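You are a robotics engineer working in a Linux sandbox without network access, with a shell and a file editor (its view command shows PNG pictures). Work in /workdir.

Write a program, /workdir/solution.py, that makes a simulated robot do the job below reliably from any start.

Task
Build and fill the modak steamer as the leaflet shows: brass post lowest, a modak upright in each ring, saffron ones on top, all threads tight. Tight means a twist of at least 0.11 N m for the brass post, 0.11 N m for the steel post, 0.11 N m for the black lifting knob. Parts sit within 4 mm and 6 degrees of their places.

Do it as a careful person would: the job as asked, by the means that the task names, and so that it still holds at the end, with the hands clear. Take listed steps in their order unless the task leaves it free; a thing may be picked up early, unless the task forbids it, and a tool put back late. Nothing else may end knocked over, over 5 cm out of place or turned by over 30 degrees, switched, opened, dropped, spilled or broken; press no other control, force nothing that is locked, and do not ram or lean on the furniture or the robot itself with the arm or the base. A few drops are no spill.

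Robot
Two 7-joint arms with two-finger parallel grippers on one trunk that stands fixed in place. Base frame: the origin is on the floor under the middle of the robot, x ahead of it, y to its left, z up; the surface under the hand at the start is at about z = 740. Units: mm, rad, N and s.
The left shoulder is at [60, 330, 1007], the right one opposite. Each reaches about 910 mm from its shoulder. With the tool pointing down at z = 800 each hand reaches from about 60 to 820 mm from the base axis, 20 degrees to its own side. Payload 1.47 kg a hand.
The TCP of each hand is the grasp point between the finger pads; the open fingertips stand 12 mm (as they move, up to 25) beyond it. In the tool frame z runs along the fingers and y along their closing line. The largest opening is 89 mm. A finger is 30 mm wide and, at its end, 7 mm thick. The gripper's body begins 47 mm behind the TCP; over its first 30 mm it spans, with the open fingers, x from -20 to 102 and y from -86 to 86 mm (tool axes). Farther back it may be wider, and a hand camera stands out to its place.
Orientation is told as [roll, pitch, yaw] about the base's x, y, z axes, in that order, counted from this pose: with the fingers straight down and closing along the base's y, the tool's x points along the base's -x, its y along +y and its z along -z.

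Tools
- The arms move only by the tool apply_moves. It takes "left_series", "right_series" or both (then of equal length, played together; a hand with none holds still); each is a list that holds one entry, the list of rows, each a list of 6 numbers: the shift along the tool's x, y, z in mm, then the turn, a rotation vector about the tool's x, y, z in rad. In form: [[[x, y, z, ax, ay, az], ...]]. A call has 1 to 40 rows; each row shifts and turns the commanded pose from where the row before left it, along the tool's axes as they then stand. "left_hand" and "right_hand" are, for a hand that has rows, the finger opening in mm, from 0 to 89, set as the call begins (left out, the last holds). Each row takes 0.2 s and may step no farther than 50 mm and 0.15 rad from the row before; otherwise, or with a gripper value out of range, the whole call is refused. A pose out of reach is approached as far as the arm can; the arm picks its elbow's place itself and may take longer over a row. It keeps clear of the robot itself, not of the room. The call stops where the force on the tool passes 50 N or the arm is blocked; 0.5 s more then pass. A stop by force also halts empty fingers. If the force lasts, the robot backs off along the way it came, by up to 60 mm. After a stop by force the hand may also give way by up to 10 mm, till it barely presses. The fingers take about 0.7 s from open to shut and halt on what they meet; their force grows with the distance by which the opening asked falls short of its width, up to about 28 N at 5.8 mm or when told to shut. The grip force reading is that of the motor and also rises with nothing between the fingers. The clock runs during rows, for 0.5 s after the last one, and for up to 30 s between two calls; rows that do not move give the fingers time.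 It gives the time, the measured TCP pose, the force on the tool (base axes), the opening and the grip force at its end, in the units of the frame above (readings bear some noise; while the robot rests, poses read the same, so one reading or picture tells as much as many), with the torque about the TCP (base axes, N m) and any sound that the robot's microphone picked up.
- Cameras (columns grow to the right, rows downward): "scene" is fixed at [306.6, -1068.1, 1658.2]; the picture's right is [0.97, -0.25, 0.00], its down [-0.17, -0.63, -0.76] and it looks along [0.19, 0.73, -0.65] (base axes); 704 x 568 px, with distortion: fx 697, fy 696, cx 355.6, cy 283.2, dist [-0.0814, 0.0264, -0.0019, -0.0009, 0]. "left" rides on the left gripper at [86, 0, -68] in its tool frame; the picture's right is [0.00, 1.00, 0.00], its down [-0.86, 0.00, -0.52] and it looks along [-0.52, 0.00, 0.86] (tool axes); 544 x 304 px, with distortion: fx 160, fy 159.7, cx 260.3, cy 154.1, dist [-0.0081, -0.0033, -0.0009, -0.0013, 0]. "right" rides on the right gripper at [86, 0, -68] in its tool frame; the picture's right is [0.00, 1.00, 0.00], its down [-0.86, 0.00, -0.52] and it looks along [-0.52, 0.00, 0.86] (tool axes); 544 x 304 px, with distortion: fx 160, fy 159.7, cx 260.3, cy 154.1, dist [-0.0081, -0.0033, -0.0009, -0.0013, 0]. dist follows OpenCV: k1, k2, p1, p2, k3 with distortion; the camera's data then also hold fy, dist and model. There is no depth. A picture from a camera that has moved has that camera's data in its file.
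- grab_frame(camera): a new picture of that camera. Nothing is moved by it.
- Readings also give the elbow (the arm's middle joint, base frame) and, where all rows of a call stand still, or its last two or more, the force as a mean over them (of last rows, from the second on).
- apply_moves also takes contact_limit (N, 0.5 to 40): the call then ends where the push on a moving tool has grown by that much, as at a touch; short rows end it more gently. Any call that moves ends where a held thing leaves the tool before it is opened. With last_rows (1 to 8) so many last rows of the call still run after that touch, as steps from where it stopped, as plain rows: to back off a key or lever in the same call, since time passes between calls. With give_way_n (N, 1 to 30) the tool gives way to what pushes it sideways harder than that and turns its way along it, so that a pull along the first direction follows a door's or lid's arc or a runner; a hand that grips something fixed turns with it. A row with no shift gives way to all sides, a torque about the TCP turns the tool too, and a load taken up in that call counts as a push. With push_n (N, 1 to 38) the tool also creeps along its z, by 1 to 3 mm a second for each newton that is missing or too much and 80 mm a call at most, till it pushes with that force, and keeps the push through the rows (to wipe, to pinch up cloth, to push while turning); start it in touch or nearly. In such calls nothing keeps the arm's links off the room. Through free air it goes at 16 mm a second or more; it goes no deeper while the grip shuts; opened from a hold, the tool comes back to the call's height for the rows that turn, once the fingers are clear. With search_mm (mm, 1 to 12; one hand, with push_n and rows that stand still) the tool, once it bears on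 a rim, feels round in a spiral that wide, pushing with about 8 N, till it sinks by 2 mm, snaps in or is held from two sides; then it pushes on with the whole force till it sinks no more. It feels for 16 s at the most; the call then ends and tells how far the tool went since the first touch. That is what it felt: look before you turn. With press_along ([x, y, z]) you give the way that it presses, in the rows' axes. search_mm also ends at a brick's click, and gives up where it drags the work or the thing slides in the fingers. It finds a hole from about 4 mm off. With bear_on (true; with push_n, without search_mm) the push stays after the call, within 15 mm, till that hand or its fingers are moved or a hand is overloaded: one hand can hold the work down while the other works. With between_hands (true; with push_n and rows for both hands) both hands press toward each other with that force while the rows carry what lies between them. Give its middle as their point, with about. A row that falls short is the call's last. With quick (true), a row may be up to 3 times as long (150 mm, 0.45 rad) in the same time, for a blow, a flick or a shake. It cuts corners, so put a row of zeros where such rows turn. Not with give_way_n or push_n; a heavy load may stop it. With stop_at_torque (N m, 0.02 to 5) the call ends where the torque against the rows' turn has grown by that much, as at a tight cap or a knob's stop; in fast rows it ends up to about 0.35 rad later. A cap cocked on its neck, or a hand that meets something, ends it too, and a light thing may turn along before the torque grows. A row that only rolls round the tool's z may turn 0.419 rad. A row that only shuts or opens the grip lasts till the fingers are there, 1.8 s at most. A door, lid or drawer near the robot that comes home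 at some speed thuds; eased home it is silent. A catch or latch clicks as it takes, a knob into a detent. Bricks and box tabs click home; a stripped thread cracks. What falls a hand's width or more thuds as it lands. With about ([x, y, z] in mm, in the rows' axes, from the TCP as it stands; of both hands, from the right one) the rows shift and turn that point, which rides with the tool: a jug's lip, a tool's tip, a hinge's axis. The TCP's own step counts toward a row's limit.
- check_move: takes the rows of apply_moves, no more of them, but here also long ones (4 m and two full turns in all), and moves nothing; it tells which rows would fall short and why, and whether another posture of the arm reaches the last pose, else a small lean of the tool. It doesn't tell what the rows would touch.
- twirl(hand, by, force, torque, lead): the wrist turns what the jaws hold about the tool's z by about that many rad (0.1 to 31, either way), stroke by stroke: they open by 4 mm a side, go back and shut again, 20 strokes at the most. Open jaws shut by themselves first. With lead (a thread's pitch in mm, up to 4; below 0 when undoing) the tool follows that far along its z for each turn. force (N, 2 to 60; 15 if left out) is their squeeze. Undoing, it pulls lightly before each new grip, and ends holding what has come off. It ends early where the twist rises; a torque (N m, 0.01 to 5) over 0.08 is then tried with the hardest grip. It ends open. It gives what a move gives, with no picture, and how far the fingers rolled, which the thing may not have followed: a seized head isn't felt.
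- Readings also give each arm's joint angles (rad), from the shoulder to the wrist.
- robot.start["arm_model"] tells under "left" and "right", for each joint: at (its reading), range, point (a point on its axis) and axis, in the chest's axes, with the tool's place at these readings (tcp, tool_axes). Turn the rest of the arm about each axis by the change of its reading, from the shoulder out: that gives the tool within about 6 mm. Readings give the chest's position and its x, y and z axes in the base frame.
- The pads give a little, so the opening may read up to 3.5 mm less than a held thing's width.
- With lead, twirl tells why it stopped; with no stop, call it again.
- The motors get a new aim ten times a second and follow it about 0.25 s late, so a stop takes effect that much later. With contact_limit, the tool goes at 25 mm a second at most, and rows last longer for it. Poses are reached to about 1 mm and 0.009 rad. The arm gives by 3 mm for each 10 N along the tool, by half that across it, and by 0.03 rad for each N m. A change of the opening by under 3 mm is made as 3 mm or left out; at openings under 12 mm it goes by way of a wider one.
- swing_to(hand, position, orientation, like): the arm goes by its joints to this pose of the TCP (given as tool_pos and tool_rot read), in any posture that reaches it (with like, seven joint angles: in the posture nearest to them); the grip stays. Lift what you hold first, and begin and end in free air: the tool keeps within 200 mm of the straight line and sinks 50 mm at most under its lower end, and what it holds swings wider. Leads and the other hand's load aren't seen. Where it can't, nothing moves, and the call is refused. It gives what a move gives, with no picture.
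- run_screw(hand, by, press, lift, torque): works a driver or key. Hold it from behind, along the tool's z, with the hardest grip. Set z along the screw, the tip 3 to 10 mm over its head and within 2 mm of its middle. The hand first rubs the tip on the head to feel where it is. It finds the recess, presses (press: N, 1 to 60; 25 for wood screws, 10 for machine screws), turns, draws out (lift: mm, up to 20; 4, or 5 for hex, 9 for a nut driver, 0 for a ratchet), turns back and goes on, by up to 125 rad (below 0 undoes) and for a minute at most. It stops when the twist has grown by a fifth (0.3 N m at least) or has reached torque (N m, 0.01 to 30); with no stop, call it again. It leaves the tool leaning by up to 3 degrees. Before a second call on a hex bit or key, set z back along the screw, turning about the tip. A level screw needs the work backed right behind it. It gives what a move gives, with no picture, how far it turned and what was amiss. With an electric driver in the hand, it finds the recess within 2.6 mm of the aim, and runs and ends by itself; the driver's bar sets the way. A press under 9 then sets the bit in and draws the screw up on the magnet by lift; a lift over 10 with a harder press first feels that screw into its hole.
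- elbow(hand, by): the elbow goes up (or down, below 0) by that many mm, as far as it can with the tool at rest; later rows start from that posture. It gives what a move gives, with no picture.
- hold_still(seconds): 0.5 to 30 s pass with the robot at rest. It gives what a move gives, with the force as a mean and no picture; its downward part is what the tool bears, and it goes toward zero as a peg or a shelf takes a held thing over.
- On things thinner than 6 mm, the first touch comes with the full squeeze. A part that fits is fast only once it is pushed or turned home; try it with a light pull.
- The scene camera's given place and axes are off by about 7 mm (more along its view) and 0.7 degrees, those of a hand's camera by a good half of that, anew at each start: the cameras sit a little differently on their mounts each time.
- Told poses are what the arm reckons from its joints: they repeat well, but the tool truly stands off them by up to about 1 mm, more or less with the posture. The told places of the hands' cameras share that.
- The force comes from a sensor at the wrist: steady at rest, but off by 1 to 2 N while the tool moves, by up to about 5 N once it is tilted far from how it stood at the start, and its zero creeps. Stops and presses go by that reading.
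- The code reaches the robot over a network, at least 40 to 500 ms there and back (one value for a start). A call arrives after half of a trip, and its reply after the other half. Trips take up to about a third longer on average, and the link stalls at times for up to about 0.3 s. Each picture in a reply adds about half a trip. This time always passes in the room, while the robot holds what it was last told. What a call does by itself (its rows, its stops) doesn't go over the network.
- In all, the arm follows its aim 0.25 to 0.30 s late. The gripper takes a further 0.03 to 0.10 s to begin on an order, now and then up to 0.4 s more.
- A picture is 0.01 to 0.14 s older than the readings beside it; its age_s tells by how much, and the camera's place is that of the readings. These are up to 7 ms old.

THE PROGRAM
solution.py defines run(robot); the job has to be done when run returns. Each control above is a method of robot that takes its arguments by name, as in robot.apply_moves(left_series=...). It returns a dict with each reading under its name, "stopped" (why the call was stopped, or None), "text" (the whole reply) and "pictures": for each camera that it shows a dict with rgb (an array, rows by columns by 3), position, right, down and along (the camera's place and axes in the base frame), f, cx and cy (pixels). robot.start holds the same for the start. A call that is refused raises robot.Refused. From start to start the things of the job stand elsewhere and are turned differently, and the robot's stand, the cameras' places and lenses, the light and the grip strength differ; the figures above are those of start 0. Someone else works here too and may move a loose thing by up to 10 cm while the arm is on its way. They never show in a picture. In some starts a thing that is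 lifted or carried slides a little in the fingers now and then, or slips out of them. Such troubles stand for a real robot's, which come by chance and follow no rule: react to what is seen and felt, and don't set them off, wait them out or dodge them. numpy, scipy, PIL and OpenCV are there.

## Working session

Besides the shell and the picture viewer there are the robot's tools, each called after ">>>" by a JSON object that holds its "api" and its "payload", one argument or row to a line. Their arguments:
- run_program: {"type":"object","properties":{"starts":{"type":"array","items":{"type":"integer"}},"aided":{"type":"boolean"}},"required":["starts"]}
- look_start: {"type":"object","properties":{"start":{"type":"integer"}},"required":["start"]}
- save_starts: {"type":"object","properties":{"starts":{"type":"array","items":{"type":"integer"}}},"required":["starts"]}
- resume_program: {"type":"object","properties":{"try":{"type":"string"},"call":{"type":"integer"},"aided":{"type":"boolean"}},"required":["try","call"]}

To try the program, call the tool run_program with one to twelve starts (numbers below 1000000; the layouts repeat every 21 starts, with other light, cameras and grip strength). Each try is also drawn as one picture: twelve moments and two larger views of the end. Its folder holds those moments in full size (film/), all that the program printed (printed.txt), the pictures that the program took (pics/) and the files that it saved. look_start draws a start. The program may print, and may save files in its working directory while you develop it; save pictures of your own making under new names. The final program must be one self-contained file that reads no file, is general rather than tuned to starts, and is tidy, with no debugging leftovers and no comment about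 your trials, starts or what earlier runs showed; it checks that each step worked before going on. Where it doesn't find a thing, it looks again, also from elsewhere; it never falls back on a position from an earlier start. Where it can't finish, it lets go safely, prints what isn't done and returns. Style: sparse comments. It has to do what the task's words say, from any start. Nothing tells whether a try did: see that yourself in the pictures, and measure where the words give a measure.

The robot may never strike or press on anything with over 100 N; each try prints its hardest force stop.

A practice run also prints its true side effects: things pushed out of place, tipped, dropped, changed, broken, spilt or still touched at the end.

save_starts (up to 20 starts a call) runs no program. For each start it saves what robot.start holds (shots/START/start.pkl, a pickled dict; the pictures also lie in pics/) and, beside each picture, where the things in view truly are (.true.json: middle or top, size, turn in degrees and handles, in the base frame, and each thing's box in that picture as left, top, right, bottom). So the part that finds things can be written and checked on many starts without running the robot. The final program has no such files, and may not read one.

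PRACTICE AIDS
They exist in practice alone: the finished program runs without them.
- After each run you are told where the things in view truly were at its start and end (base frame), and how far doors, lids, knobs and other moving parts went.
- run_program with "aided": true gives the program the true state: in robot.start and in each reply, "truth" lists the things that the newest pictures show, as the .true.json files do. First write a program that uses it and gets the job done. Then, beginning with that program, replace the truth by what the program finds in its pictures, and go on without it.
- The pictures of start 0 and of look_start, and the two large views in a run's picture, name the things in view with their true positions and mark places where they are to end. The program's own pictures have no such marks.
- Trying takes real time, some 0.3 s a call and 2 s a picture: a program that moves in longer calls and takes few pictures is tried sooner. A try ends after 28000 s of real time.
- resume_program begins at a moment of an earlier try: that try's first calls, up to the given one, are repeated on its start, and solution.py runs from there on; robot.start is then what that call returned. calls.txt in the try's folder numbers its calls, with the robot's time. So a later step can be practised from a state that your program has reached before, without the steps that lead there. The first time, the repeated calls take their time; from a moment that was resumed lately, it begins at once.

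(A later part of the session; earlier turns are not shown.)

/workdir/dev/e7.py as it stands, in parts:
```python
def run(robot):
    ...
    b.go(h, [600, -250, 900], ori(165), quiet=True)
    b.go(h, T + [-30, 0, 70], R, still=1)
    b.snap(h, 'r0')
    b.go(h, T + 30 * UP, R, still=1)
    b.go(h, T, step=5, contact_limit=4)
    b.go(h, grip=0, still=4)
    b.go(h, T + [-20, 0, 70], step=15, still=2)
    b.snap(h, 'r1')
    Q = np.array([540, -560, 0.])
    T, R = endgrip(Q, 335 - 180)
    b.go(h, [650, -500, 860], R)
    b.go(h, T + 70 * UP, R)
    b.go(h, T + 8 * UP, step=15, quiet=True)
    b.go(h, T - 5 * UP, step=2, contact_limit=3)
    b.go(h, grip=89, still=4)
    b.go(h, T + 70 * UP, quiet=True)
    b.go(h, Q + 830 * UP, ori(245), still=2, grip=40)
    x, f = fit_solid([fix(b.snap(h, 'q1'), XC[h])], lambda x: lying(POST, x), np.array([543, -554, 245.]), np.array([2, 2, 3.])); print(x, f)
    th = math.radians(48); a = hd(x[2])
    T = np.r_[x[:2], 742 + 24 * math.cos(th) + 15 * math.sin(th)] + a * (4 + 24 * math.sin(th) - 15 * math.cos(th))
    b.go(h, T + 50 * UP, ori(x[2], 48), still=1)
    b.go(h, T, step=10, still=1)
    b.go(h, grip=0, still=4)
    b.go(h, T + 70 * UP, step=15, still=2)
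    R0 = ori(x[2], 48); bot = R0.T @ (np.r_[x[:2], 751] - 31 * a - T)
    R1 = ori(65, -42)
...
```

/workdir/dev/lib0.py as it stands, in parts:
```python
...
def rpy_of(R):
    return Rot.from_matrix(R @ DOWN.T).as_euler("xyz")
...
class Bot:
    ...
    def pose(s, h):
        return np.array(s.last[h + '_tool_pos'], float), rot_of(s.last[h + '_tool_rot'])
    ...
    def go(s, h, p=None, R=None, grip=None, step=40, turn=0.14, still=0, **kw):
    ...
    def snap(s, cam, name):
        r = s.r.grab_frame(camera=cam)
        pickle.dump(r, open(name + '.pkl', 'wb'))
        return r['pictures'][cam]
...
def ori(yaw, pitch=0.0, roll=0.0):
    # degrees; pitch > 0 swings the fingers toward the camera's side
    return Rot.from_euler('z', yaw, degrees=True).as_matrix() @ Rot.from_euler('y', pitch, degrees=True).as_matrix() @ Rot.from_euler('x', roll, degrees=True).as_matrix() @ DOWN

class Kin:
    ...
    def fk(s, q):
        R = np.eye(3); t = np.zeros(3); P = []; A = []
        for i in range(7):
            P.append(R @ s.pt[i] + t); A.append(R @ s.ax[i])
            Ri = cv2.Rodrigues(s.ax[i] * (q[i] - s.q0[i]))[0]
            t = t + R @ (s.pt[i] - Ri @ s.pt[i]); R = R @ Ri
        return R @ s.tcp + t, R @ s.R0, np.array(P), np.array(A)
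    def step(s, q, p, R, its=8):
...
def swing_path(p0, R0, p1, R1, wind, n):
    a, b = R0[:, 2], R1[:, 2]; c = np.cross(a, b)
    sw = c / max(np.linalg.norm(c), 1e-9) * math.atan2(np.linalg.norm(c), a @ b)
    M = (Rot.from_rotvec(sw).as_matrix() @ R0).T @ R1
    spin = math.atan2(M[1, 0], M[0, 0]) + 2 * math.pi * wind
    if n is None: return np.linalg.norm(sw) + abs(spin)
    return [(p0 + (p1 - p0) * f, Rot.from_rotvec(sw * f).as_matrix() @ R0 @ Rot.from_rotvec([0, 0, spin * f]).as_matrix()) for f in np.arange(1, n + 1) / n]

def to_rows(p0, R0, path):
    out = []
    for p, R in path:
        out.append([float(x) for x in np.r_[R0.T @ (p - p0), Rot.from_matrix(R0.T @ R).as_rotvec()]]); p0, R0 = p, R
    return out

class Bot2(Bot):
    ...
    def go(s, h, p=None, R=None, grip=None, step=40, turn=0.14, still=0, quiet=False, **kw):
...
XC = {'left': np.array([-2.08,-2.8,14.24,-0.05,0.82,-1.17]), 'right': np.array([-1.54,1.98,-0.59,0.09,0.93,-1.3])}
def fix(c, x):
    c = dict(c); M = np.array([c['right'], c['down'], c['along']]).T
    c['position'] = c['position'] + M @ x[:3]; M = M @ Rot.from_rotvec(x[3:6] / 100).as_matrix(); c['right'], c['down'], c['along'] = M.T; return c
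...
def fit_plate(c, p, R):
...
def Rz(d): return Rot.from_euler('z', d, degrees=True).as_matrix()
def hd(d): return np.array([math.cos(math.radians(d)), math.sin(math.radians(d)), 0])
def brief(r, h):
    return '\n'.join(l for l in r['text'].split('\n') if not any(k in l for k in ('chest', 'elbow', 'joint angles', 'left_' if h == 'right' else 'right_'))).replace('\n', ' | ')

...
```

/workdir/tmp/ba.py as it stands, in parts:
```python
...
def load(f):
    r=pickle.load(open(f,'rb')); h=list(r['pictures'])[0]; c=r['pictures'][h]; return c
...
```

View /workdir/tmp/a.png

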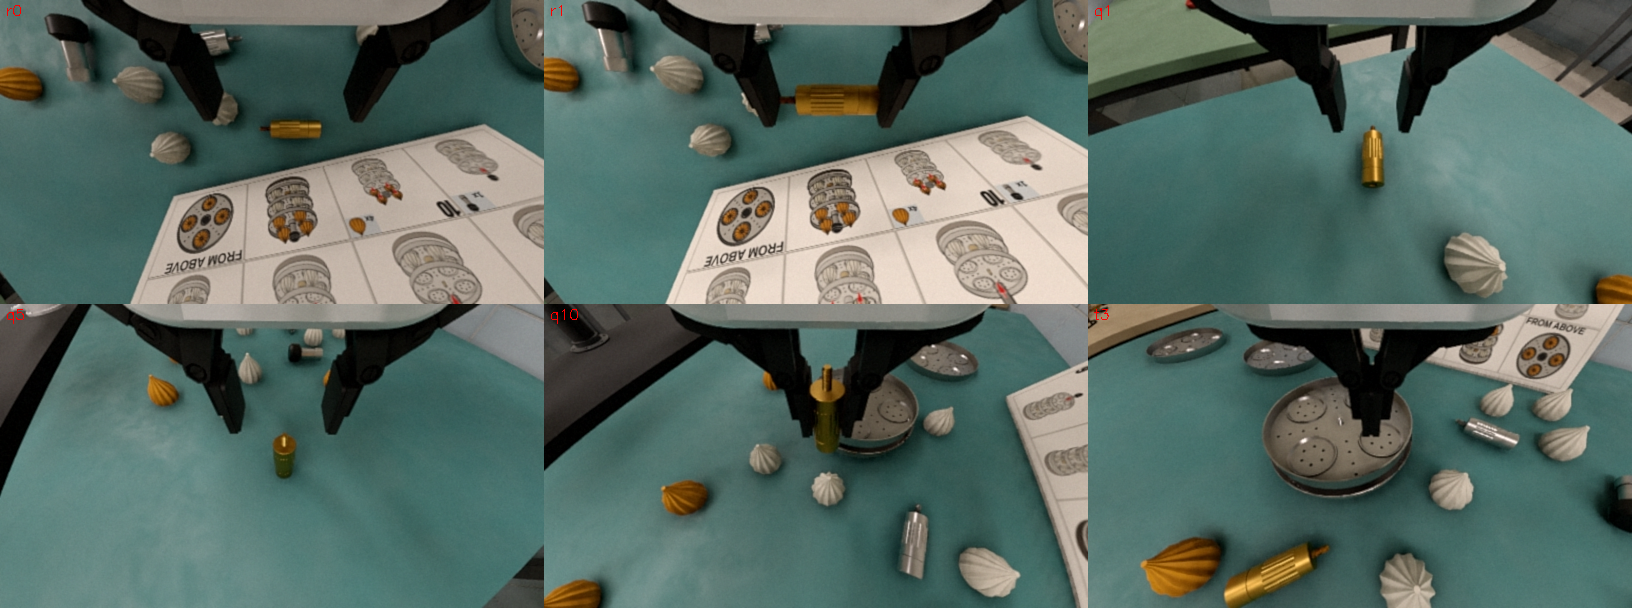

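```bash
cd /workdir; cat > dev/e8.py <<'E'
def run(robot):
    b = Bot2(robot); h = 'right'; UP = np.array([0, 0, 1.]); S = np.array([60, -330, 1007.])
    def st(tag):
        q = np.array(b.last[h + '_joint angles']); p, R, P, A = b.kin[h].fk(q)
        print(tag, q.round(2), 'elbow', b.last[h + '_elbow'], 'wr %.0f' % np.linalg.norm(P[5] - S), 'fkerr', (p - b.pose(h)[0]).round(1), 't', b.last['t'])
    b.go('left', [300, 500, 1000], ori(90), quiet=True)
    b.go(h, [500, -400, 950], ori(150), quiet=True); st('home')
    def chk(p, R):
        p0, R0 = b.pose(h); rows = to_rows(p0, R0, swing_path(p0, R0, p, R, 0, 6))
        return robot.check_move(right_series=[rows])['text']
    for z, th in ((770, 0), (950, 0), (770, 45)):
        lo, hi = 600, 950
        for _ in range(8):
            m = (lo + hi) / 2
            if chk(S * [1, 1, 0] + m * hd(-10) + z * UP, ori(170, th)).startswith('every'): lo = m
            else: hi = m
        print(z, th, lo, chk(S * [1, 1, 0] + (lo + 20) * hd(-10) + z * UP, ori(170, th)))
    for r in (660, 680, 690, 700, 710):
        b.go(h, S * [1, 1, 0] + r * hd(-10) + 950 * UP, ori(170), still=2); st(r)
    b.go(h, [500, -400, 950], ori(150), quiet=True); st('home')
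    b.last = robot.elbow(hand=h, by=-60); st('el-'); print(brief(b.last, h)[-150:])
    b.last = robot.elbow(hand=h, by=100); st('el+'); print(brief(b.last, h)[-150:])
    b.go(h, [600, 0, 900], ori(150), quiet=True); st('a')
    b.go(h, [350, -500, 900], ori(150), quiet=True); st('b')
    b.go(h, [350, -100, 900], ori(150), quiet=True); st('c')
    b.go(h, [500, -400, 950], ori(150), quiet=True); st('home')
    q = np.array(b.last[h + '_joint angles'])
    for like in ([-0.15, 0, 0, 1.7, 0, 1.3, 0], [-0.9, -0.3, 0.7, 1.7, 0, 1.3, 0]):
        p, R = b.pose(h)
        qq, e = b.kin[h].step(np.array(like, float), p, R, 50); print('want', qq.round(2))
        b.last = robot.swing_to(hand=h, position=[float(x) for x in p], orientation=[float(x) for x in rpy_of(R)], like=[float(x) for x in qq]); st('swing'); print(brief(b.last, h)[-150:])
    p = np.array([550, 0, 900.]); R = ori(200)
    qq, e = b.kin[h].step(np.array([0.6, 0, 0, 1.4, 0, 1.3, 0]), p, R, 50); print('want', qq.round(2))
    b.last = robot.swing_to(hand=h, position=[float(x) for x in p], orientation=[float(x) for x in rpy_of(R)], like=[float(x) for x in qq]); st('swing'); print(b.pose(h)[0])
    pickle.dump(b.log, open('log.pkl', 'wb'))
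E
cat dev/lib0.py dev/e8.py > solution.py
```

```text
(no output)
```

>>> {"api": "run_program", "payload": {
  "starts": [0]
}}

```text
start 0: the program ran to its end; ended at 46 s after 44 calls; force stops 0; side effects: none; picture: runs/011_start0/film.png
truly, at the start (base frame, mm): steamer base middle [620.0, -50.0, 763.0], turned -90.0 degrees; steamer plate middle [507.0, 173.0, 747.0], turned -123.0 degrees; white modak middle [519.0, -171.0, 761.0], turned -167.0 degrees; white modak middle [734.0, -297.0, 761.0], turned -178.0 degrees; white modak middle [564.0, -367.0, 761.0], turned 107.0 degrees; white modak middle [611.0, -184.0, 761.0], turned 165.0 degrees; steamer plate middle [696.0, 435.0, 747.0], turned -34.0 degrees; white modak middle [745.0, -29.0, 761.0], turned 79.0 degrees; white modak middle [509.0, -440.0, 761.0], turned -174.0 degrees; white modak middle [812.0, -293.0, 761.0], turned -104.0 degrees; white modak middle [781.0, -218.0, 761.0], turned 0.0 degrees; steamer plate middle [760.0, 190.0, 747.0], turned -65.0 degrees; saffron modak middle [455.0, -246.0, 761.0], turned 47.0 degrees; saffron modak middle [420.0, -364.0, 761.0], turned -63.0 degrees; saffron modak middle [689.0, -449.0, 761.0], turned -5.0 degrees; saffron modak middle [449.0, -12.0, 761.0], turned -53.0 degrees
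truly, at the end (base frame, mm): steamer base middle [620.0, -50.0, 763.0], turned -90.0 degrees; steamer plate middle [507.0, 173.0, 747.0], turned -123.0 degrees; white modak middle [519.0, -171.0, 761.0], turned -167.0 degrees; white modak middle [734.0, -297.0, 761.0], turned -178.0 degrees; white modak middle [564.0, -367.0, 761.0], turned 107.0 degrees; white modak middle [611.0, -184.0, 761.0], turned 165.0 degrees; steamer plate middle [696.0, 435.0, 747.0], turned -34.0 degrees; white modak middle [745.0, -29.0, 761.0], turned 79.0 degrees; white modak middle [509.0, -440.0, 761.0], turned -174.0 degrees; white modak middle [812.0, -293.0, 761.0], turned -104.0 degrees; white modak middle [781.0, -218.0, 761.0], turned 0.0 degrees; steamer plate middle [760.0, 190.0, 747.0], turned -65.0 degrees; saffron modak middle [455.0, -246.0, 761.0], turned 47.0 degrees; saffron modak middle [420.0, -364.0, 761.0], turned -63.0 degrees; saffron modak middle [689.0, -449.0, 761.0], turned -5.0 degrees; saffron modak middle [449.0, -12.0, 761.0], turned -53.0 degrees
-0.47  1.59  0.14] elbow [324.8, -397.9, 1124.0] wr 645 fkerr [-0.4  0.3 -0.7] t 14.2
r [ 746.8 -451.   949.2] e [-2.6  0.6 -0.8] [ 0.1 -0.2  0.3] F [-0.1, 0.0, 0.0] T [0.0, -0.02, 0.0] w 88.8 0.0 q7 0.00/0.07
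700 [-0.18  1.12  0.05  0.36 -0.05  1.66  0.  ] elbow [342.0, -379.9, 1087.2] wr 649 fkerr [-0.3 -0.9  0.1] t 16.4
r [ 746.8 -451.   949.2] e [-12.4   2.3  -0.8] [-0.  -0.2  0.3] F [-0.1, -0.1, 0.0] T [0.01, -0.01, 0.0] w 88.8 0.1 q7 0.00/0.01
710 [-0.18  1.12  0.05  0.36 -0.05  1.66  0.  ] elbow [342.0, -379.9, 1087.2] wr 649 fkerr [-0.3 -0.9  0.1] t 17.3
home [-0.08 -0.06 -0.07  2.16 -0.01  1.04  0.38] elbow [94.0, -337.1, 1303.0] wr 415 fkerr [-0.5 -0.2 -0.8] t 20.4
el- [ 1.45 -0.64 -1.38  2.12 -0.67  1.24  0.89] elbow [90.1, -502.1, 1247.9] wr 426 fkerr [-0.5  0.1 -0.1] t 22.7
ol_rot: [-0.002, 0.003, 2.615] | right_force: [-0.4, 0.0, -0.3] | right_torque: [-0.02, -0.05, 0.01] | right_grip_width: 88.8 | right_grasp_force: 0.1
el+ [ 0.8  -0.1  -0.94  2.16 -0.09  1.04  0.44] elbow [91.9, -356.9, 1302.0] wr 416 fkerr [-0.1  0.1 -0.2] t 24.3
] | right_torque: [0.0, 0.0, 0.0] | right_grip_width: 88.8 | right_grasp_force: 0.0 | right hand out of reach, approached as far as the arm can: row 1
a [ 0.9   0.66 -0.5   1.37  0.33  1.18  0.89] elbow [215.0, -176.0, 1209.1] wr 574 fkerr [ 0.6 -0.9  0.6] t 28.0
b [ 0.47 -0.63 -0.94  2.57 -0.58  1.05  0.47] elbow [-51.2, -434.8, 1262.0] wr 306 fkerr [-0.4  0.2 -0.1] t 32.2
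c [ 0.96 -0.26 -0.29  2.5  -0.1   0.89  1.27] elbow [57.9, -359.0, 1303.1] wr 325 fkerr [-0.1 -0.1  0.1] t 35.6
home [ 0.67 -0.09 -0.81  2.16 -0.07  1.04  0.42] elbow [91.9, -352.9, 1302.0] wr 414 fkerr [ 0.2 -0.9  0.3] t 38.9
want [-0.15 -0.06 -0.01  2.17  0.    1.04  0.37]
swing [-0.15 -0.06 -0.    2.17  0.    1.03  0.37] elbow [93.9, -335.1, 1303.0] wr 414 fkerr [ 0.1 -0.1  0.6] t 41.5
_tool_rot: [-0.003, 0.0, 2.618] | right_force: [-0.2, -0.2, 0.2] | right_torque: [0.01, -0.03, 0.01] | right_grip_width: 88.8 | right_grasp_force: 0.1
want [-0.95 -0.09  0.78  2.17  0.07  1.04  0.31]
swing [-0.94 -0.09  0.77  2.17  0.07  1.04  0.31] elbow [96.9, -319.1, 1302.0] wr 414 fkerr [-0.2  0.3  0.2] t 43.2
t_tool_rot: [-0.003, 0.0, 2.618] | right_force: [-0.4, -0.2, 0.0] | right_torque: [0.02, -0.05, 0.0] | right_grip_width: 88.8 | right_grasp_force: 0.0
want [ 0.59  0.46 -0.    1.62  0.    1.06  0.24]
swing [ 0.58  0.46  0.01  1.62 -0.    1.06  0.25] elbow [208.0, -232.2, 1245.9] wr 533 fkerr [-0.2 -0.2 -0.2] t 45.7
[ 5.493e+02 -1.000e-01  8.994e+02]
```

```bash
cd /workdir; head -12 runs/011_start0/printed.txt | cut -c1-260; python3 - <<'E'
import pickle, numpy as np
np.set_printoptions(suppress=True, linewidth=200)
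for h,p,R,q,e,qp in pickle.load(open('runs/011_start0/log.pkl','rb'))[-6:]+pickle.load(open('runs/005_start0/log.pkl','rb'))[:8]: print(h,np.round(q,2),(qp-q).round(2))
E
```

```text
home [-0.83 -0.07  0.66  2.15  0.05  1.05  0.33] elbow [96.9, -322.9, 1302.0] wr 417 fkerr [-0.1 -0.  -0.4] t 8.1
770 0 729.8828125 right hand would fall short: row 6 (row 6: the arm is stretched; short by 29.0 mm and 0.035 rad; no clear posture reaches the last pose from here; it does with the tool turned by [0.297, -0.436, 0.0] rad about the base axes)
950 0 701.171875 right hand would fall short: row 6 (row 6: the arm is stretched; short by 24.0 mm and 0.035 rad; no clear posture reaches the last pose from here; it does with the tool turned by [0.297, -0.436, 0.0] rad about the base axes)
770 45 867.96875 right hand would fall short: row 6 (row 6: the arm is stretched; short by 26.0 mm and 0.052 rad; no clear posture reaches the last pose from here)
r [ 710.3 -444.7  950.8] e [ 0.3 -0.1  0.8] [-0.2 -0.2 -0.2] F [0.3, -0.1, 0.4] T [0.0, 0.03, 0.0] w 88.8 0.0 q7 0.20/0.20
660 [-0.52  0.8   0.62  1.05 -0.44  1.41  0.2 ] elbow [282.8, -420.9, 1181.0] wr 615 fkerr [-0.5 -0.8 -0.2] t 11.8
r [ 729.2 -447.4  949.4] e [-0.5  0.7 -0.6] [ 0.4 -0.3  0.3] F [0.1, 0.0, 0.1] T [0.0, 0.01, 0.0] w 88.8 0.0 q7 0.16/0.17
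680 [-0.44  0.9   0.6   0.85 -0.45  1.48  0.16] elbow [305.0, -413.0, 1154.1] wr 633 fkerr [-0.3 -1.5 -0.1] t 13.0
r [ 739.7 -450.2  950.2] e [ 0.2 -0.4  0.2] [-0.1  0.3 -0.2] F [0.0, -0.1, -0.1] T [0.02, 0.01, 0.01] w 88.8 0.0 q7 0.14/0.14
690 [-0.35  1.02  0.56  0.62 -0.47  1.59  0.14] elbow [324.8, -397.9, 1124.0] wr 645 fkerr [-0.4  0.3 -0.7] t 14.2
r [ 746.8 -451.   949.2] e [-2.6  0.6 -0.8] [ 0.1 -0.2  0.3] F [-0.1, 0.0, 0.0] T [0.0, -0.02, 0.0] w 88.8 0.0 q7 0.00/0.07
700 [-0.18  1.12  0.05  0.36 -0.05  1.66  0.  ] elbow [342.0, -379.9, 1087.2] wr 649 fkerr [-0.3 -0.9  0.1] t 16.4
right [-0.18  1.12  0.05  0.36 -0.05  1.66  0.  ] [ 0.01  0.01 -0.02 -0.01  0.02  0.    0.  ]
right [-0.08 -0.06 -0.07  2.16 -0.01  1.04  0.38] [-0.01  1.96  0.14 -3.52 -0.11  1.56 -0.07]
right [ 0.9   0.66 -0.5   1.37  0.33  1.18  0.89] [ 0.05  0.03 -0.07 -0.01  0.05  0.02 -0.03]
right [ 0.47 -0.63 -0.94  2.57 -0.58  1.05  0.47] [-0. -0. -0.  0. -0. -0. -0.]
right [ 0.96 -0.26 -0.29  2.5  -0.1   0.89  1.27] [ 0.02  0.   -0.02 -0.   -0.   -0.    0.  ]
right [ 0.67 -0.09 -0.81  2.16 -0.07  1.04  0.42] [ 0.03 -0.   -0.03 -0.   -0.01  0.01  0.  ]
left [ 0.11 -0.22  0.19  2.18  0.05  1.18 -2.34] [-0.01  0.01  0.01 -0.   -0.    0.    0.  ]
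left [ 0.05  0.66  0.18  1.67  0.13  1.22 -2.66] [ 0.01 -0.   -0.01  0.    0.01 -0.   -0.01]
left [ 0.28  0.27  0.03  2.2   0.02  0.67 -1.79] [ 0.01 -0.   -0.01  0.    0.01 -0.   -0.01]
left [ 0.13  0.12  0.06  2.35  0.6   0.62 -1.69] [ 0.01  0.   -0.01 -0.01  0.    0.   -0.  ]
left [ 0.41  0.26 -0.08  2.26  0.03  0.64 -0.39] [ 0.    0.   -0.   -0.   -0.   -0.    0.01]
left [ 0.61  0.19 -0.24  2.48 -0.11  0.3   0.49] [ 0.   -0.   -0.    0.    0.02 -0.   -0.02]
left [ 0.53  0.25 -0.27  2.1   0.16  0.85  0.86] [ 0.01  0.   -0.01 -0.    0.    0.   -0.  ]
left [ 0.83  0.36 -0.44  2.15  0.08  0.7   1.93] [-0.04 -0.    0.05  0.   -0.03 -0.    0.02]
```

```bash
cd /workdir; tail -20 runs/010_start0/calls.txt | tr '\n' ';'; cat >> dev/lib0.py <<'E'

def swing(b, h, p, R):
    p = np.array(p, float); S = b.kin[h].pt[0]; a = math.atan2(p[1] - S[1], p[0] - S[0]) * b.kin[h].ax[0][2]
    best = None
    for q7 in (-2, 0, 2):
        s = np.array([a, 0.4, 0, 1.6, 0, 1.2, q7]); p0, R0 = b.kin[h].fk(s)[:2]
        for pp, RR in swing_path(p0, R0, p, R, 0, 8): s, e = b.kin[h].step(s, pp, RR, 20)
        if best is None or abs(s[6]) < abs(best[6]): best = s
    b.last = b.r.swing_to(hand=h, position=[float(x) for x in p], orientation=[float(x) for x in rpy_of(R)], like=[float(x) for x in best])
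    print('swing', b.last[h + '_joint angles'], best.round(2), b.last[h + '_tool_pos'])
E
cat > dev/e9.py <<'E'
def run(robot):
    b = Bot2(robot); h = 'right'; UP = np.array([0, 0, 1.])
    b.last = robot.hold_still(seconds=0.5)
    print(brief(b.last, h), b.last['right_joint angles'])
    b.go(h, b.pose(h)[0] + 100 * UP)
    swing(b, h, [560, -300, 980], ori(120))
    b.go(h, [620, -50, 870], ori(120), still=2)
    b.go(h, [620, -50, 843], step=10, still=2)
    b.snap(h, 'q10')
    b.go(h, [620, -50, 820], step=1, contact_limit=4)
    b.go(h, still=3)
    b.snap(h, 'q11')
    def plate(nm):
        p, R, n = fit_plate(fix(b.snap(h, nm), XC[h]), np.array([620, -50, 773.5]), Rz(-90)); print('plate', p.round(2), Rot.from_matrix(R).as_euler('xyz', degrees=True).round(2), n)
    for k in range(4):
        b.last = robot.twirl(hand=h, by=6, torque=0.18, lead=0.8)
        print(brief(b.last, h).replace('right_', ''))
        try: plate('t%d' % k)
        except Exception as e: print(e)
E
cat dev/lib0.py dev/e9.py > solution.py
```

```text
58 127.7 s apply_moves;59 129.5 s apply_moves;60 131.8 s apply_moves;61 135.7 s apply_moves;62 136.6 s apply_moves;63 136.7 s grab_frame;64 140.6 s apply_moves;65 147.4 s apply_moves;66 156.1 s apply_moves;67 159.2 s apply_moves;68 160.8 s apply_moves;69 160.8 s grab_frame;70 181.4 s twirl;71 181.4 s grab_frame;72 183.9 s twirl;73 183.9 s grab_frame;74 186.4 s twirl;75 186.5 s grab_frame;76 189.0 s twirl;77 189.1 s grab_frame;
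```

>>> {"api": "resume_program", "payload": {
  "try": "runs/010_start0",
  "call": 63
}}

```text
start 0: the program crashed; ended at 139 s after 3 calls; force stops 0; side effects: steamer post is still touched; picture: runs/012_start0/film.png
truly, at the start (base frame, mm): steamer base middle [620.0, -50.0, 763.0], turned -90.0 degrees; steamer plate middle [507.0, 173.0, 747.0], turned -123.0 degrees; white modak middle [519.0, -171.0, 761.0], turned -167.0 degrees; white modak middle [734.0, -297.0, 761.0], turned -178.0 degrees; white modak middle [564.0, -367.0, 761.0], turned 107.0 degrees; white modak middle [611.0, -184.0, 761.0], turned 165.0 degrees; steamer plate middle [696.0, 435.0, 747.0], turned -34.0 degrees; white modak middle [745.0, -29.0, 761.0], turned 79.0 degrees; white modak middle [509.0, -440.0, 761.0], turned -174.0 degrees; white modak middle [812.0, -293.0, 761.0], turned -104.0 degrees; white modak middle [781.0, -218.0, 761.0], turned 0.0 degrees; steamer plate middle [760.0, 190.0, 747.0], turned -65.0 degrees; saffron modak middle [455.0, -246.0, 761.0], turned 47.0 degrees; saffron modak middle [420.0, -364.0, 761.0], turned -63.0 degrees; saffron modak middle [689.0, -449.0, 761.0], turned -5.0 degrees; saffron modak middle [449.0, -12.0, 761.0], turned -53.0 degrees
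truly, at the end (base frame, mm): steamer base middle [620.0, -50.0, 763.0], turned -90.0 degrees; steamer plate middle [620.0, -51.0, 779.0], turned -90.0 degrees; white modak middle [519.0, -171.0, 761.0], turned -167.0 degrees; white modak middle [734.0, -297.0, 761.0], turned -178.0 degrees; white modak middle [564.0, -367.0, 761.0], turned 107.0 degrees; white modak middle [611.0, -184.0, 761.0], turned 165.0 degrees; steamer plate middle [696.0, 435.0, 747.0], turned -34.0 degrees; white modak middle [745.0, -29.0, 761.0], turned 79.0 degrees; white modak middle [509.0, -440.0, 761.0], turned -174.0 degrees; white modak middle [812.0, -293.0, 761.0], turned -104.0 degrees; white modak middle [781.0, -218.0, 761.0], turned 0.0 degrees; steamer plate middle [760.0, 190.0, 747.0], turned -65.0 degrees; saffron modak middle [455.0, -246.0, 761.0], turned 47.0 degrees; saffron modak middle [420.0, -364.0, 761.0], turned -63.0 degrees; saffron modak middle [689.0, -449.0, 761.0], turned -5.0 degrees; saffron modak middle [449.0, -12.0, 761.0], turned -53.0 degrees
t: 137.8 | right_tool_pos: [602.1, -166.1, 870.7] | right_tool_rot: [-0.008, -0.003, 1.87] | right_force: [-0.7, -0.3, -0.2] | right_mean force: [-0.69, -0.25, -0.16] | right_torque: [0.04, -0.09, 0.01] | right_grip_width: 22.1 | right_grasp_force: 27.8 [0.386, 1.246, -0.625, 0.415, -2.55, -1.543, -1.723]
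r [ 601.  -165.8  884.2] e [ -1.1   0.3 -86.5] [-0.1 -0.4 -0.1] F [-0.2, -0.3, -0.2] T [0.05, -0.03, 0.01] w 22.1 27.4 q7 -1.85/-1.76
Traceback (most recent call last):
  File "solution.py", line 230, in run
    swing(b, h, [560, -300, 980], ori(120))
    ~~~~~^^^^^^^^^^^^^^^^^^^^^^^^^^^^^^^^^^
  File "solution.py", line 223, in swing
    b.last = b.r.swing_to(hand=h, position=[float(x) for x in p], orientation=[float(x) for x in rpy_of(R)], like=[float(x) for x in best])
             ~~~~~~~~~~~~^^^^^^^^^^^^^^^^^^^^^^^^^^^^^^^^^^^^^^^^^^^^^^^^^^^^^^^^^^^^^^^^^^^^^^^^^^^^^^^^^^^^^^^^^^^^^^^^^^^^^^^^^^^^^^^^^^
Refused: it found no way there; nothing moved
```

```bash
cd /workdir; sed -i 's/Q = np.array(\[540, -560, 0.\])/Q = np.array([640, -560, 0.])/; s/T, R = endgrip(Q, 335 - 180)/T, R = endgrip(Q, 335 - 180); R = ori(155, 45)/; s/b.go(h, \[650, -500, 860\], R)/b.go(h, [720, -450, 860], R)/; s/np.array(\[543, -554, 245.\])/np.array([643, -554, 245.])/' dev/e7.py
sed -i "s/    b.go(h, T + 70 \* UP, quiet=True)/    b.go(h, T + 70 * UP, quiet=True)\n    b.go(h, T + 70 * UP, ori(155), quiet=True)/" dev/e7.py
cat > tmp/sim.py <<'E'
import sys; sys.path.insert(0,'dev')
from lib0 import *
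np.set_printoptions(suppress=True)
st=pickle.load(open('shots/0/start.pkl','rb')); K=Kin(st['arm_model']['right'],np.array(st['chest position']))
q=np.array(st['right_joint angles'])
for p,R in [([600,-250,900],ori(165)),([822,-143,767],ori(165,45)),([720,-450,860],ori(155,45)),([637,-558,837],ori(155,45)),([637,-558,767],ori(155,45)),([637,-558,837],ori(155,45)),([637,-558,837],ori(155)),([640,-560,830],ori(245)),([635,-566,769],ori(245,48)),([640,-560,850],ori(155)),([632,-576,785],ori(65,-42)),([615,-610,825],ori(65,-42)),([640,-560,850],ori(65))]:
    p0,R0=K.fk(q)[:2]; m=9
    for a,b in swing_path(p0,R0,np.array(p,float),R,0,15): q,e=K.step(q,a,b); m=min(m,q[5])
    print(p,q.round(2),round(m,2),round(e,3))
E
python3 tmp/sim.py; cat dev/lib0.py dev/e7.py > solution.py
```

```text
[600, -250, 900] [-0.73  0.55  1.04  1.81 -0.53  1.1   0.76] 1.02 0.0
[822, -143, 767] [ 0.04  1.12  0.41  1.18 -1.54  0.6   1.6 ] 0.6 0.0
[720, -450, 860] [-0.45  0.55  0.26  1.83 -1.64  0.24  1.69] 0.24 0.0
[637, -558, 837] [-0.74  0.51  0.28  1.91 -2.23  0.08  2.1 ] 0.08 0.0
[637, -558, 767] [-0.83  0.69  0.42  1.88 -2.47  0.23  2.25] 0.09 0.0
[637, -558, 837] [-0.74  0.51  0.29  1.91 -2.23  0.08  2.1 ] 0.08 0.0
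[637, -558, 837] [-0.83  0.74  0.61  1.51 -0.46  1.05  0.33] -0.09 0.0
[640, -560, 830] [-0.99  0.87  0.87  1.47 -0.7   1.13 -1.13] 1.05 0.0
[635, -566, 769] [-1.35  1.36  1.13  1.4  -0.34  1.04 -1.63] 0.99 0.001
[640, -560, 850] [-0.79  0.71  0.56  1.48 -0.41  1.07  0.29] 0.96 0.0
[632, -576, 785] [-1.02  0.95  0.55  1.42  0.32  1.03  1.18] 0.95 0.0
[615, -610, 825] [-1.07  0.91  0.55  1.37  0.31  1.15  1.18] 1.04 0.0
[640, -560, 850] [-0.58  0.65  0.27  1.49 -0.19  1.03  1.74] 0.99 0.0
```

```bash
cd /workdir; sed -i 's/T, R = endgrip(Q, 335 - 180); R = ori(155, 45)/T, R = endgrip(Q, 115)/; s/ori(155), quiet=True)\n//; s/b.go(h, T + 70 \* UP, ori(155), quiet=True)/b.go(h, T + 70 * UP, ori(115), quiet=True)/; s/Q + 830 \* UP, ori(245)/Q + 830 * UP, ori(205)/; s/np.array(\[643, -554, 245.\])/np.array([645, -557, 205.])/' dev/e7.py
sed -i 's/ori(155,45)/ori(115,45)/g; s/\[637,-558,837\],ori(155))/[637,-558,837],ori(115))/; s/ori(245/ori(205/g' tmp/sim.py; python3 tmp/sim.py | cut -c1-90; cat dev/lib0.py dev/e7.py > solution.py
```

```text
[600, -250, 900] [-0.73  0.55  1.04  1.81 -0.53  1.1   0.76] 1.02 0.0
[822, -143, 767] [ 0.04  1.12  0.41  1.18 -1.54  0.6   1.6 ] 0.6 0.0
[720, -450, 860] [-0.25  0.66  0.32  1.62 -1.25  0.93  1.93] 0.62 0.0
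[637, -558, 837] [-0.44  0.49  0.21  1.94 -1.43  0.67  2.03] 0.67 0.0
[637, -558, 767] [-0.41  0.65  0.17  1.89 -1.58  0.65  2.2 ] 0.65 0.0
[637, -558, 837] [-0.44  0.49  0.21  1.94 -1.43  0.67  2.03] 0.65 0.0
[637, -558, 837] [-0.81  0.73  0.58  1.51 -0.44  1.04  1.01] 0.63 0.0
[640, -560, 830] [-0.97  0.86  0.84  1.47 -0.68  1.12 -0.44] 1.04 0.0
[635, -566, 769] [-1.54  1.24  1.05  1.95 -0.72  0.19 -0.8 ] 0.19 0.0
[640, -560, 850] [-0.86  0.75  0.66  1.47 -0.49  1.09  0.34] 0.21 0.0
[632, -576, 785] [-1.08  0.99  0.65  1.43  0.22  1.02  1.23] 0.95 0.0
[615, -610, 825] [-1.13  0.94  0.65  1.37  0.22  1.14  1.23] 1.02 0.0
[640, -560, 850] [-0.66  0.67  0.37  1.49 -0.26  1.04  1.78] 1.0 0.0
```

>>> {"api": "resume_program", "payload": {
  "try": "runs/006_start0",
  "call": 23
}}

```text
start 0: the program ran to its end; ended at 234 s after 51 calls; force stops 0; side effects: none; picture: runs/013_start0/film.png
truly, at the start (base frame, mm): steamer base middle [620.0, -50.0, 763.0], turned -90.0 degrees; steamer plate middle [507.0, 173.0, 747.0], turned -123.0 degrees; white modak middle [519.0, -171.0, 761.0], turned -167.0 degrees; white modak middle [734.0, -297.0, 761.0], turned -178.0 degrees; white modak middle [564.0, -367.0, 761.0], turned 107.0 degrees; white modak middle [611.0, -184.0, 761.0], turned 165.0 degrees; steamer plate middle [696.0, 435.0, 747.0], turned -34.0 degrees; white modak middle [745.0, -29.0, 761.0], turned 79.0 degrees; white modak middle [509.0, -440.0, 761.0], turned -174.0 degrees; white modak middle [812.0, -293.0, 761.0], turned -104.0 degrees; white modak middle [781.0, -218.0, 761.0], turned 0.0 degrees; steamer plate middle [760.0, 190.0, 747.0], turned -65.0 degrees; saffron modak middle [455.0, -246.0, 761.0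], turned 47.0 degrees; saffron modak middle [420.0, -364.0, 761.0], turned -63.0 degrees; saffron modak middle [689.0, -449.0, 761.0], turned -5.0 degrees; saffron modak middle [449.0, -12.0, 761.0], turned -53.0 degrees
truly, at the end (base frame, mm): steamer base middle [620.0, -50.0, 763.0], turned -90.0 degrees; steamer plate middle [620.0, -51.0, 779.0], turned -91.0 degrees; white modak middle [519.0, -171.0, 761.0], turned -167.0 degrees; white modak middle [734.0, -297.0, 761.0], turned -178.0 degrees; white modak middle [564.0, -367.0, 761.0], turned 107.0 degrees; white modak middle [611.0, -184.0, 761.0], turned 165.0 degrees; white modak middle [745.0, -29.0, 761.0], turned 79.0 degrees; white modak middle [509.0, -440.0, 761.0], turned -174.0 degrees; white modak middle [812.0, -293.0, 761.0], turned -104.0 degrees; white modak middle [781.0, -218.0, 761.0], turned 0.0 degrees; steamer plate middle [760.0, 190.0, 747.0], turned -65.0 degrees; saffron modak middle [455.0, -246.0, 761.0], turned 47.0 degrees; saffron modak middle [420.0, -364.0, 761.0], turned -63.0 degrees; saffron modak middle [689.0, -449.0, 761.0], turned -5.0 degrees; saffron modak middle [449.0, -12.0, 761.0], turned -53.0 degrees; brass post middle [620.0, -50.0, 811.0], turned -4.0 degrees
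.0, -0.11, 0.01] w 40.0 0.1 q7 0.37/0.36
r [ 639.2 -560.8  791.8] e [ 0.   0.  -0.1] [0. 0. 0.] F [-0.6, 0.0, 0.5] T [0.03, -0.1, 0.0] w 22.1 28.7 q7 0.37/0.37
r [ 639.2 -560.8  791.8] e [0. 0. 0.] [0. 0. 0.] F [-0.6, -0.4, 0.5] T [0.05, -0.1, 0.01] w 33.9 0.1 q7 0.37/0.37
r [ 639.  -560.8  791.5] e [-0.2  0.  -0.3] [ 0.1 -0.  -0.1] F [-0.7, -0.1, 0.4] T [0.01, -0.09, 0.01] w 33.9 0.1 q7 1.79/1.80
r [ 639.  -560.9  791.6] e [ 0.  -0.1  0.1] [-0.1  0.   0. ] F [-0.6, -0.2, 0.5] T [0.03, -0.08, 0.01] w 22.1 27.8 q7 1.79/1.79
r [ 640.6 -560.6  869.8] e [ 0.9  0.1 -0.2] [0. 0. 0.] F [-0.6, -0.3, -0.4] T [0.05, -0.1, 0.0] w 22.1 28.0 q7 1.77/1.76
r [619.8 -49.7 869.5] e [-0.2  0.3 -0.5] [0.2 0.2 0.2] F [-0.7, -0.3, -0.3] T [0.04, -0.11, 0.01] w 22.1 28.1 q7 1.77/1.77
r [620.  -50.8 842.4] e [ 0.  -0.8 -0.6] [0. 0. 0.] F [-0.8, -0.3, -0.2] T [0.03, -0.11, 0.01] w 22.1 28.2 q7 1.77/1.78
STOP stopped in row 16 (right hand): the force on the tool changed by as much as was asked; the commanded pose now lies on the row's line, as far along as the tool got
r [619.7 -50.2 830.5] e [-0.3 -0.2 10.5] [-0.1 -0.1  0. ] F [-1.1, -0.1, 0.4] T [0.0, -0.13, 0.02] w 22.1 28.3 q7 1.78/1.79
r [619.7 -50.2 830.5] e [0. 0. 0.] [-0.   0.  -0.1] F [-1.0, -0.3, 0.4] T [0.0, -0.12, 0.0] w 22.1 27.6 q7 1.78/1.78
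t: 151.7 | tool_pos: [620.3, -50.9, 829.7] | tool_rot: [0.003, -0.007, 2.372] | force: [-0.6, -0.2, 0.1] | mean force: [-0.88, -0.36, 0.24] | torque: [0.03, -0.1, 0.0] | grip_width: 32.8 | grasp_force: 0.1 | fingers rolled: 6.004 | strokes: 4
plate [620.69 -50.72 773.54] [ -0.2   -0.71 -89.94] 25
t: 179.0 | tool_pos: [619.3, -49.4, 829.1] | tool_rot: [-0.002, -0.011, 2.655] | force: [-0.9, -0.5, 0.1] | mean force: [-1.11, -0.53, 0.2] | torque: [0.07, -0.14, 0.0] | grip_width: 32.8 | grasp_force: 0.1 | fingers rolled: 6.004 | strokes: 4
plate [620.26 -49.58 774.11] [ -0.6   -0.2  -90.14] 28
t: 206.4 | tool_pos: [619.4, -49.8, 828.1] | tool_rot: [-0.009, -0.011, 2.931] | force: [-0.9, -0.5, 0.4] | mean force: [-0.88, -0.38, 0.32] | torque: [0.06, -0.13, 0.0] | grip_width: 32.8 | grasp_force: 0.1 | fingers rolled: 6.004 | strokes: 4
plate [620.81 -49.73 773.95] [ -0.1   -0.5  -90.25] 28
t: 234.1 | tool_pos: [619.7, -49.7, 827.7] | tool_rot: [-0.005, -0.018, -3.086] | force: [-1.0, -0.5, 0.3] | mean force: [-0.96, -0.52, 0.33] | torque: [0.08, -0.15, 0.0] | grip_width: 32.8 | grasp_force: 0.0 | fingers rolled: 6.004 | strokes: 4
plate [620.45 -49.24 773.91] [  0.11  -0.49 -90.2 ] 25
```

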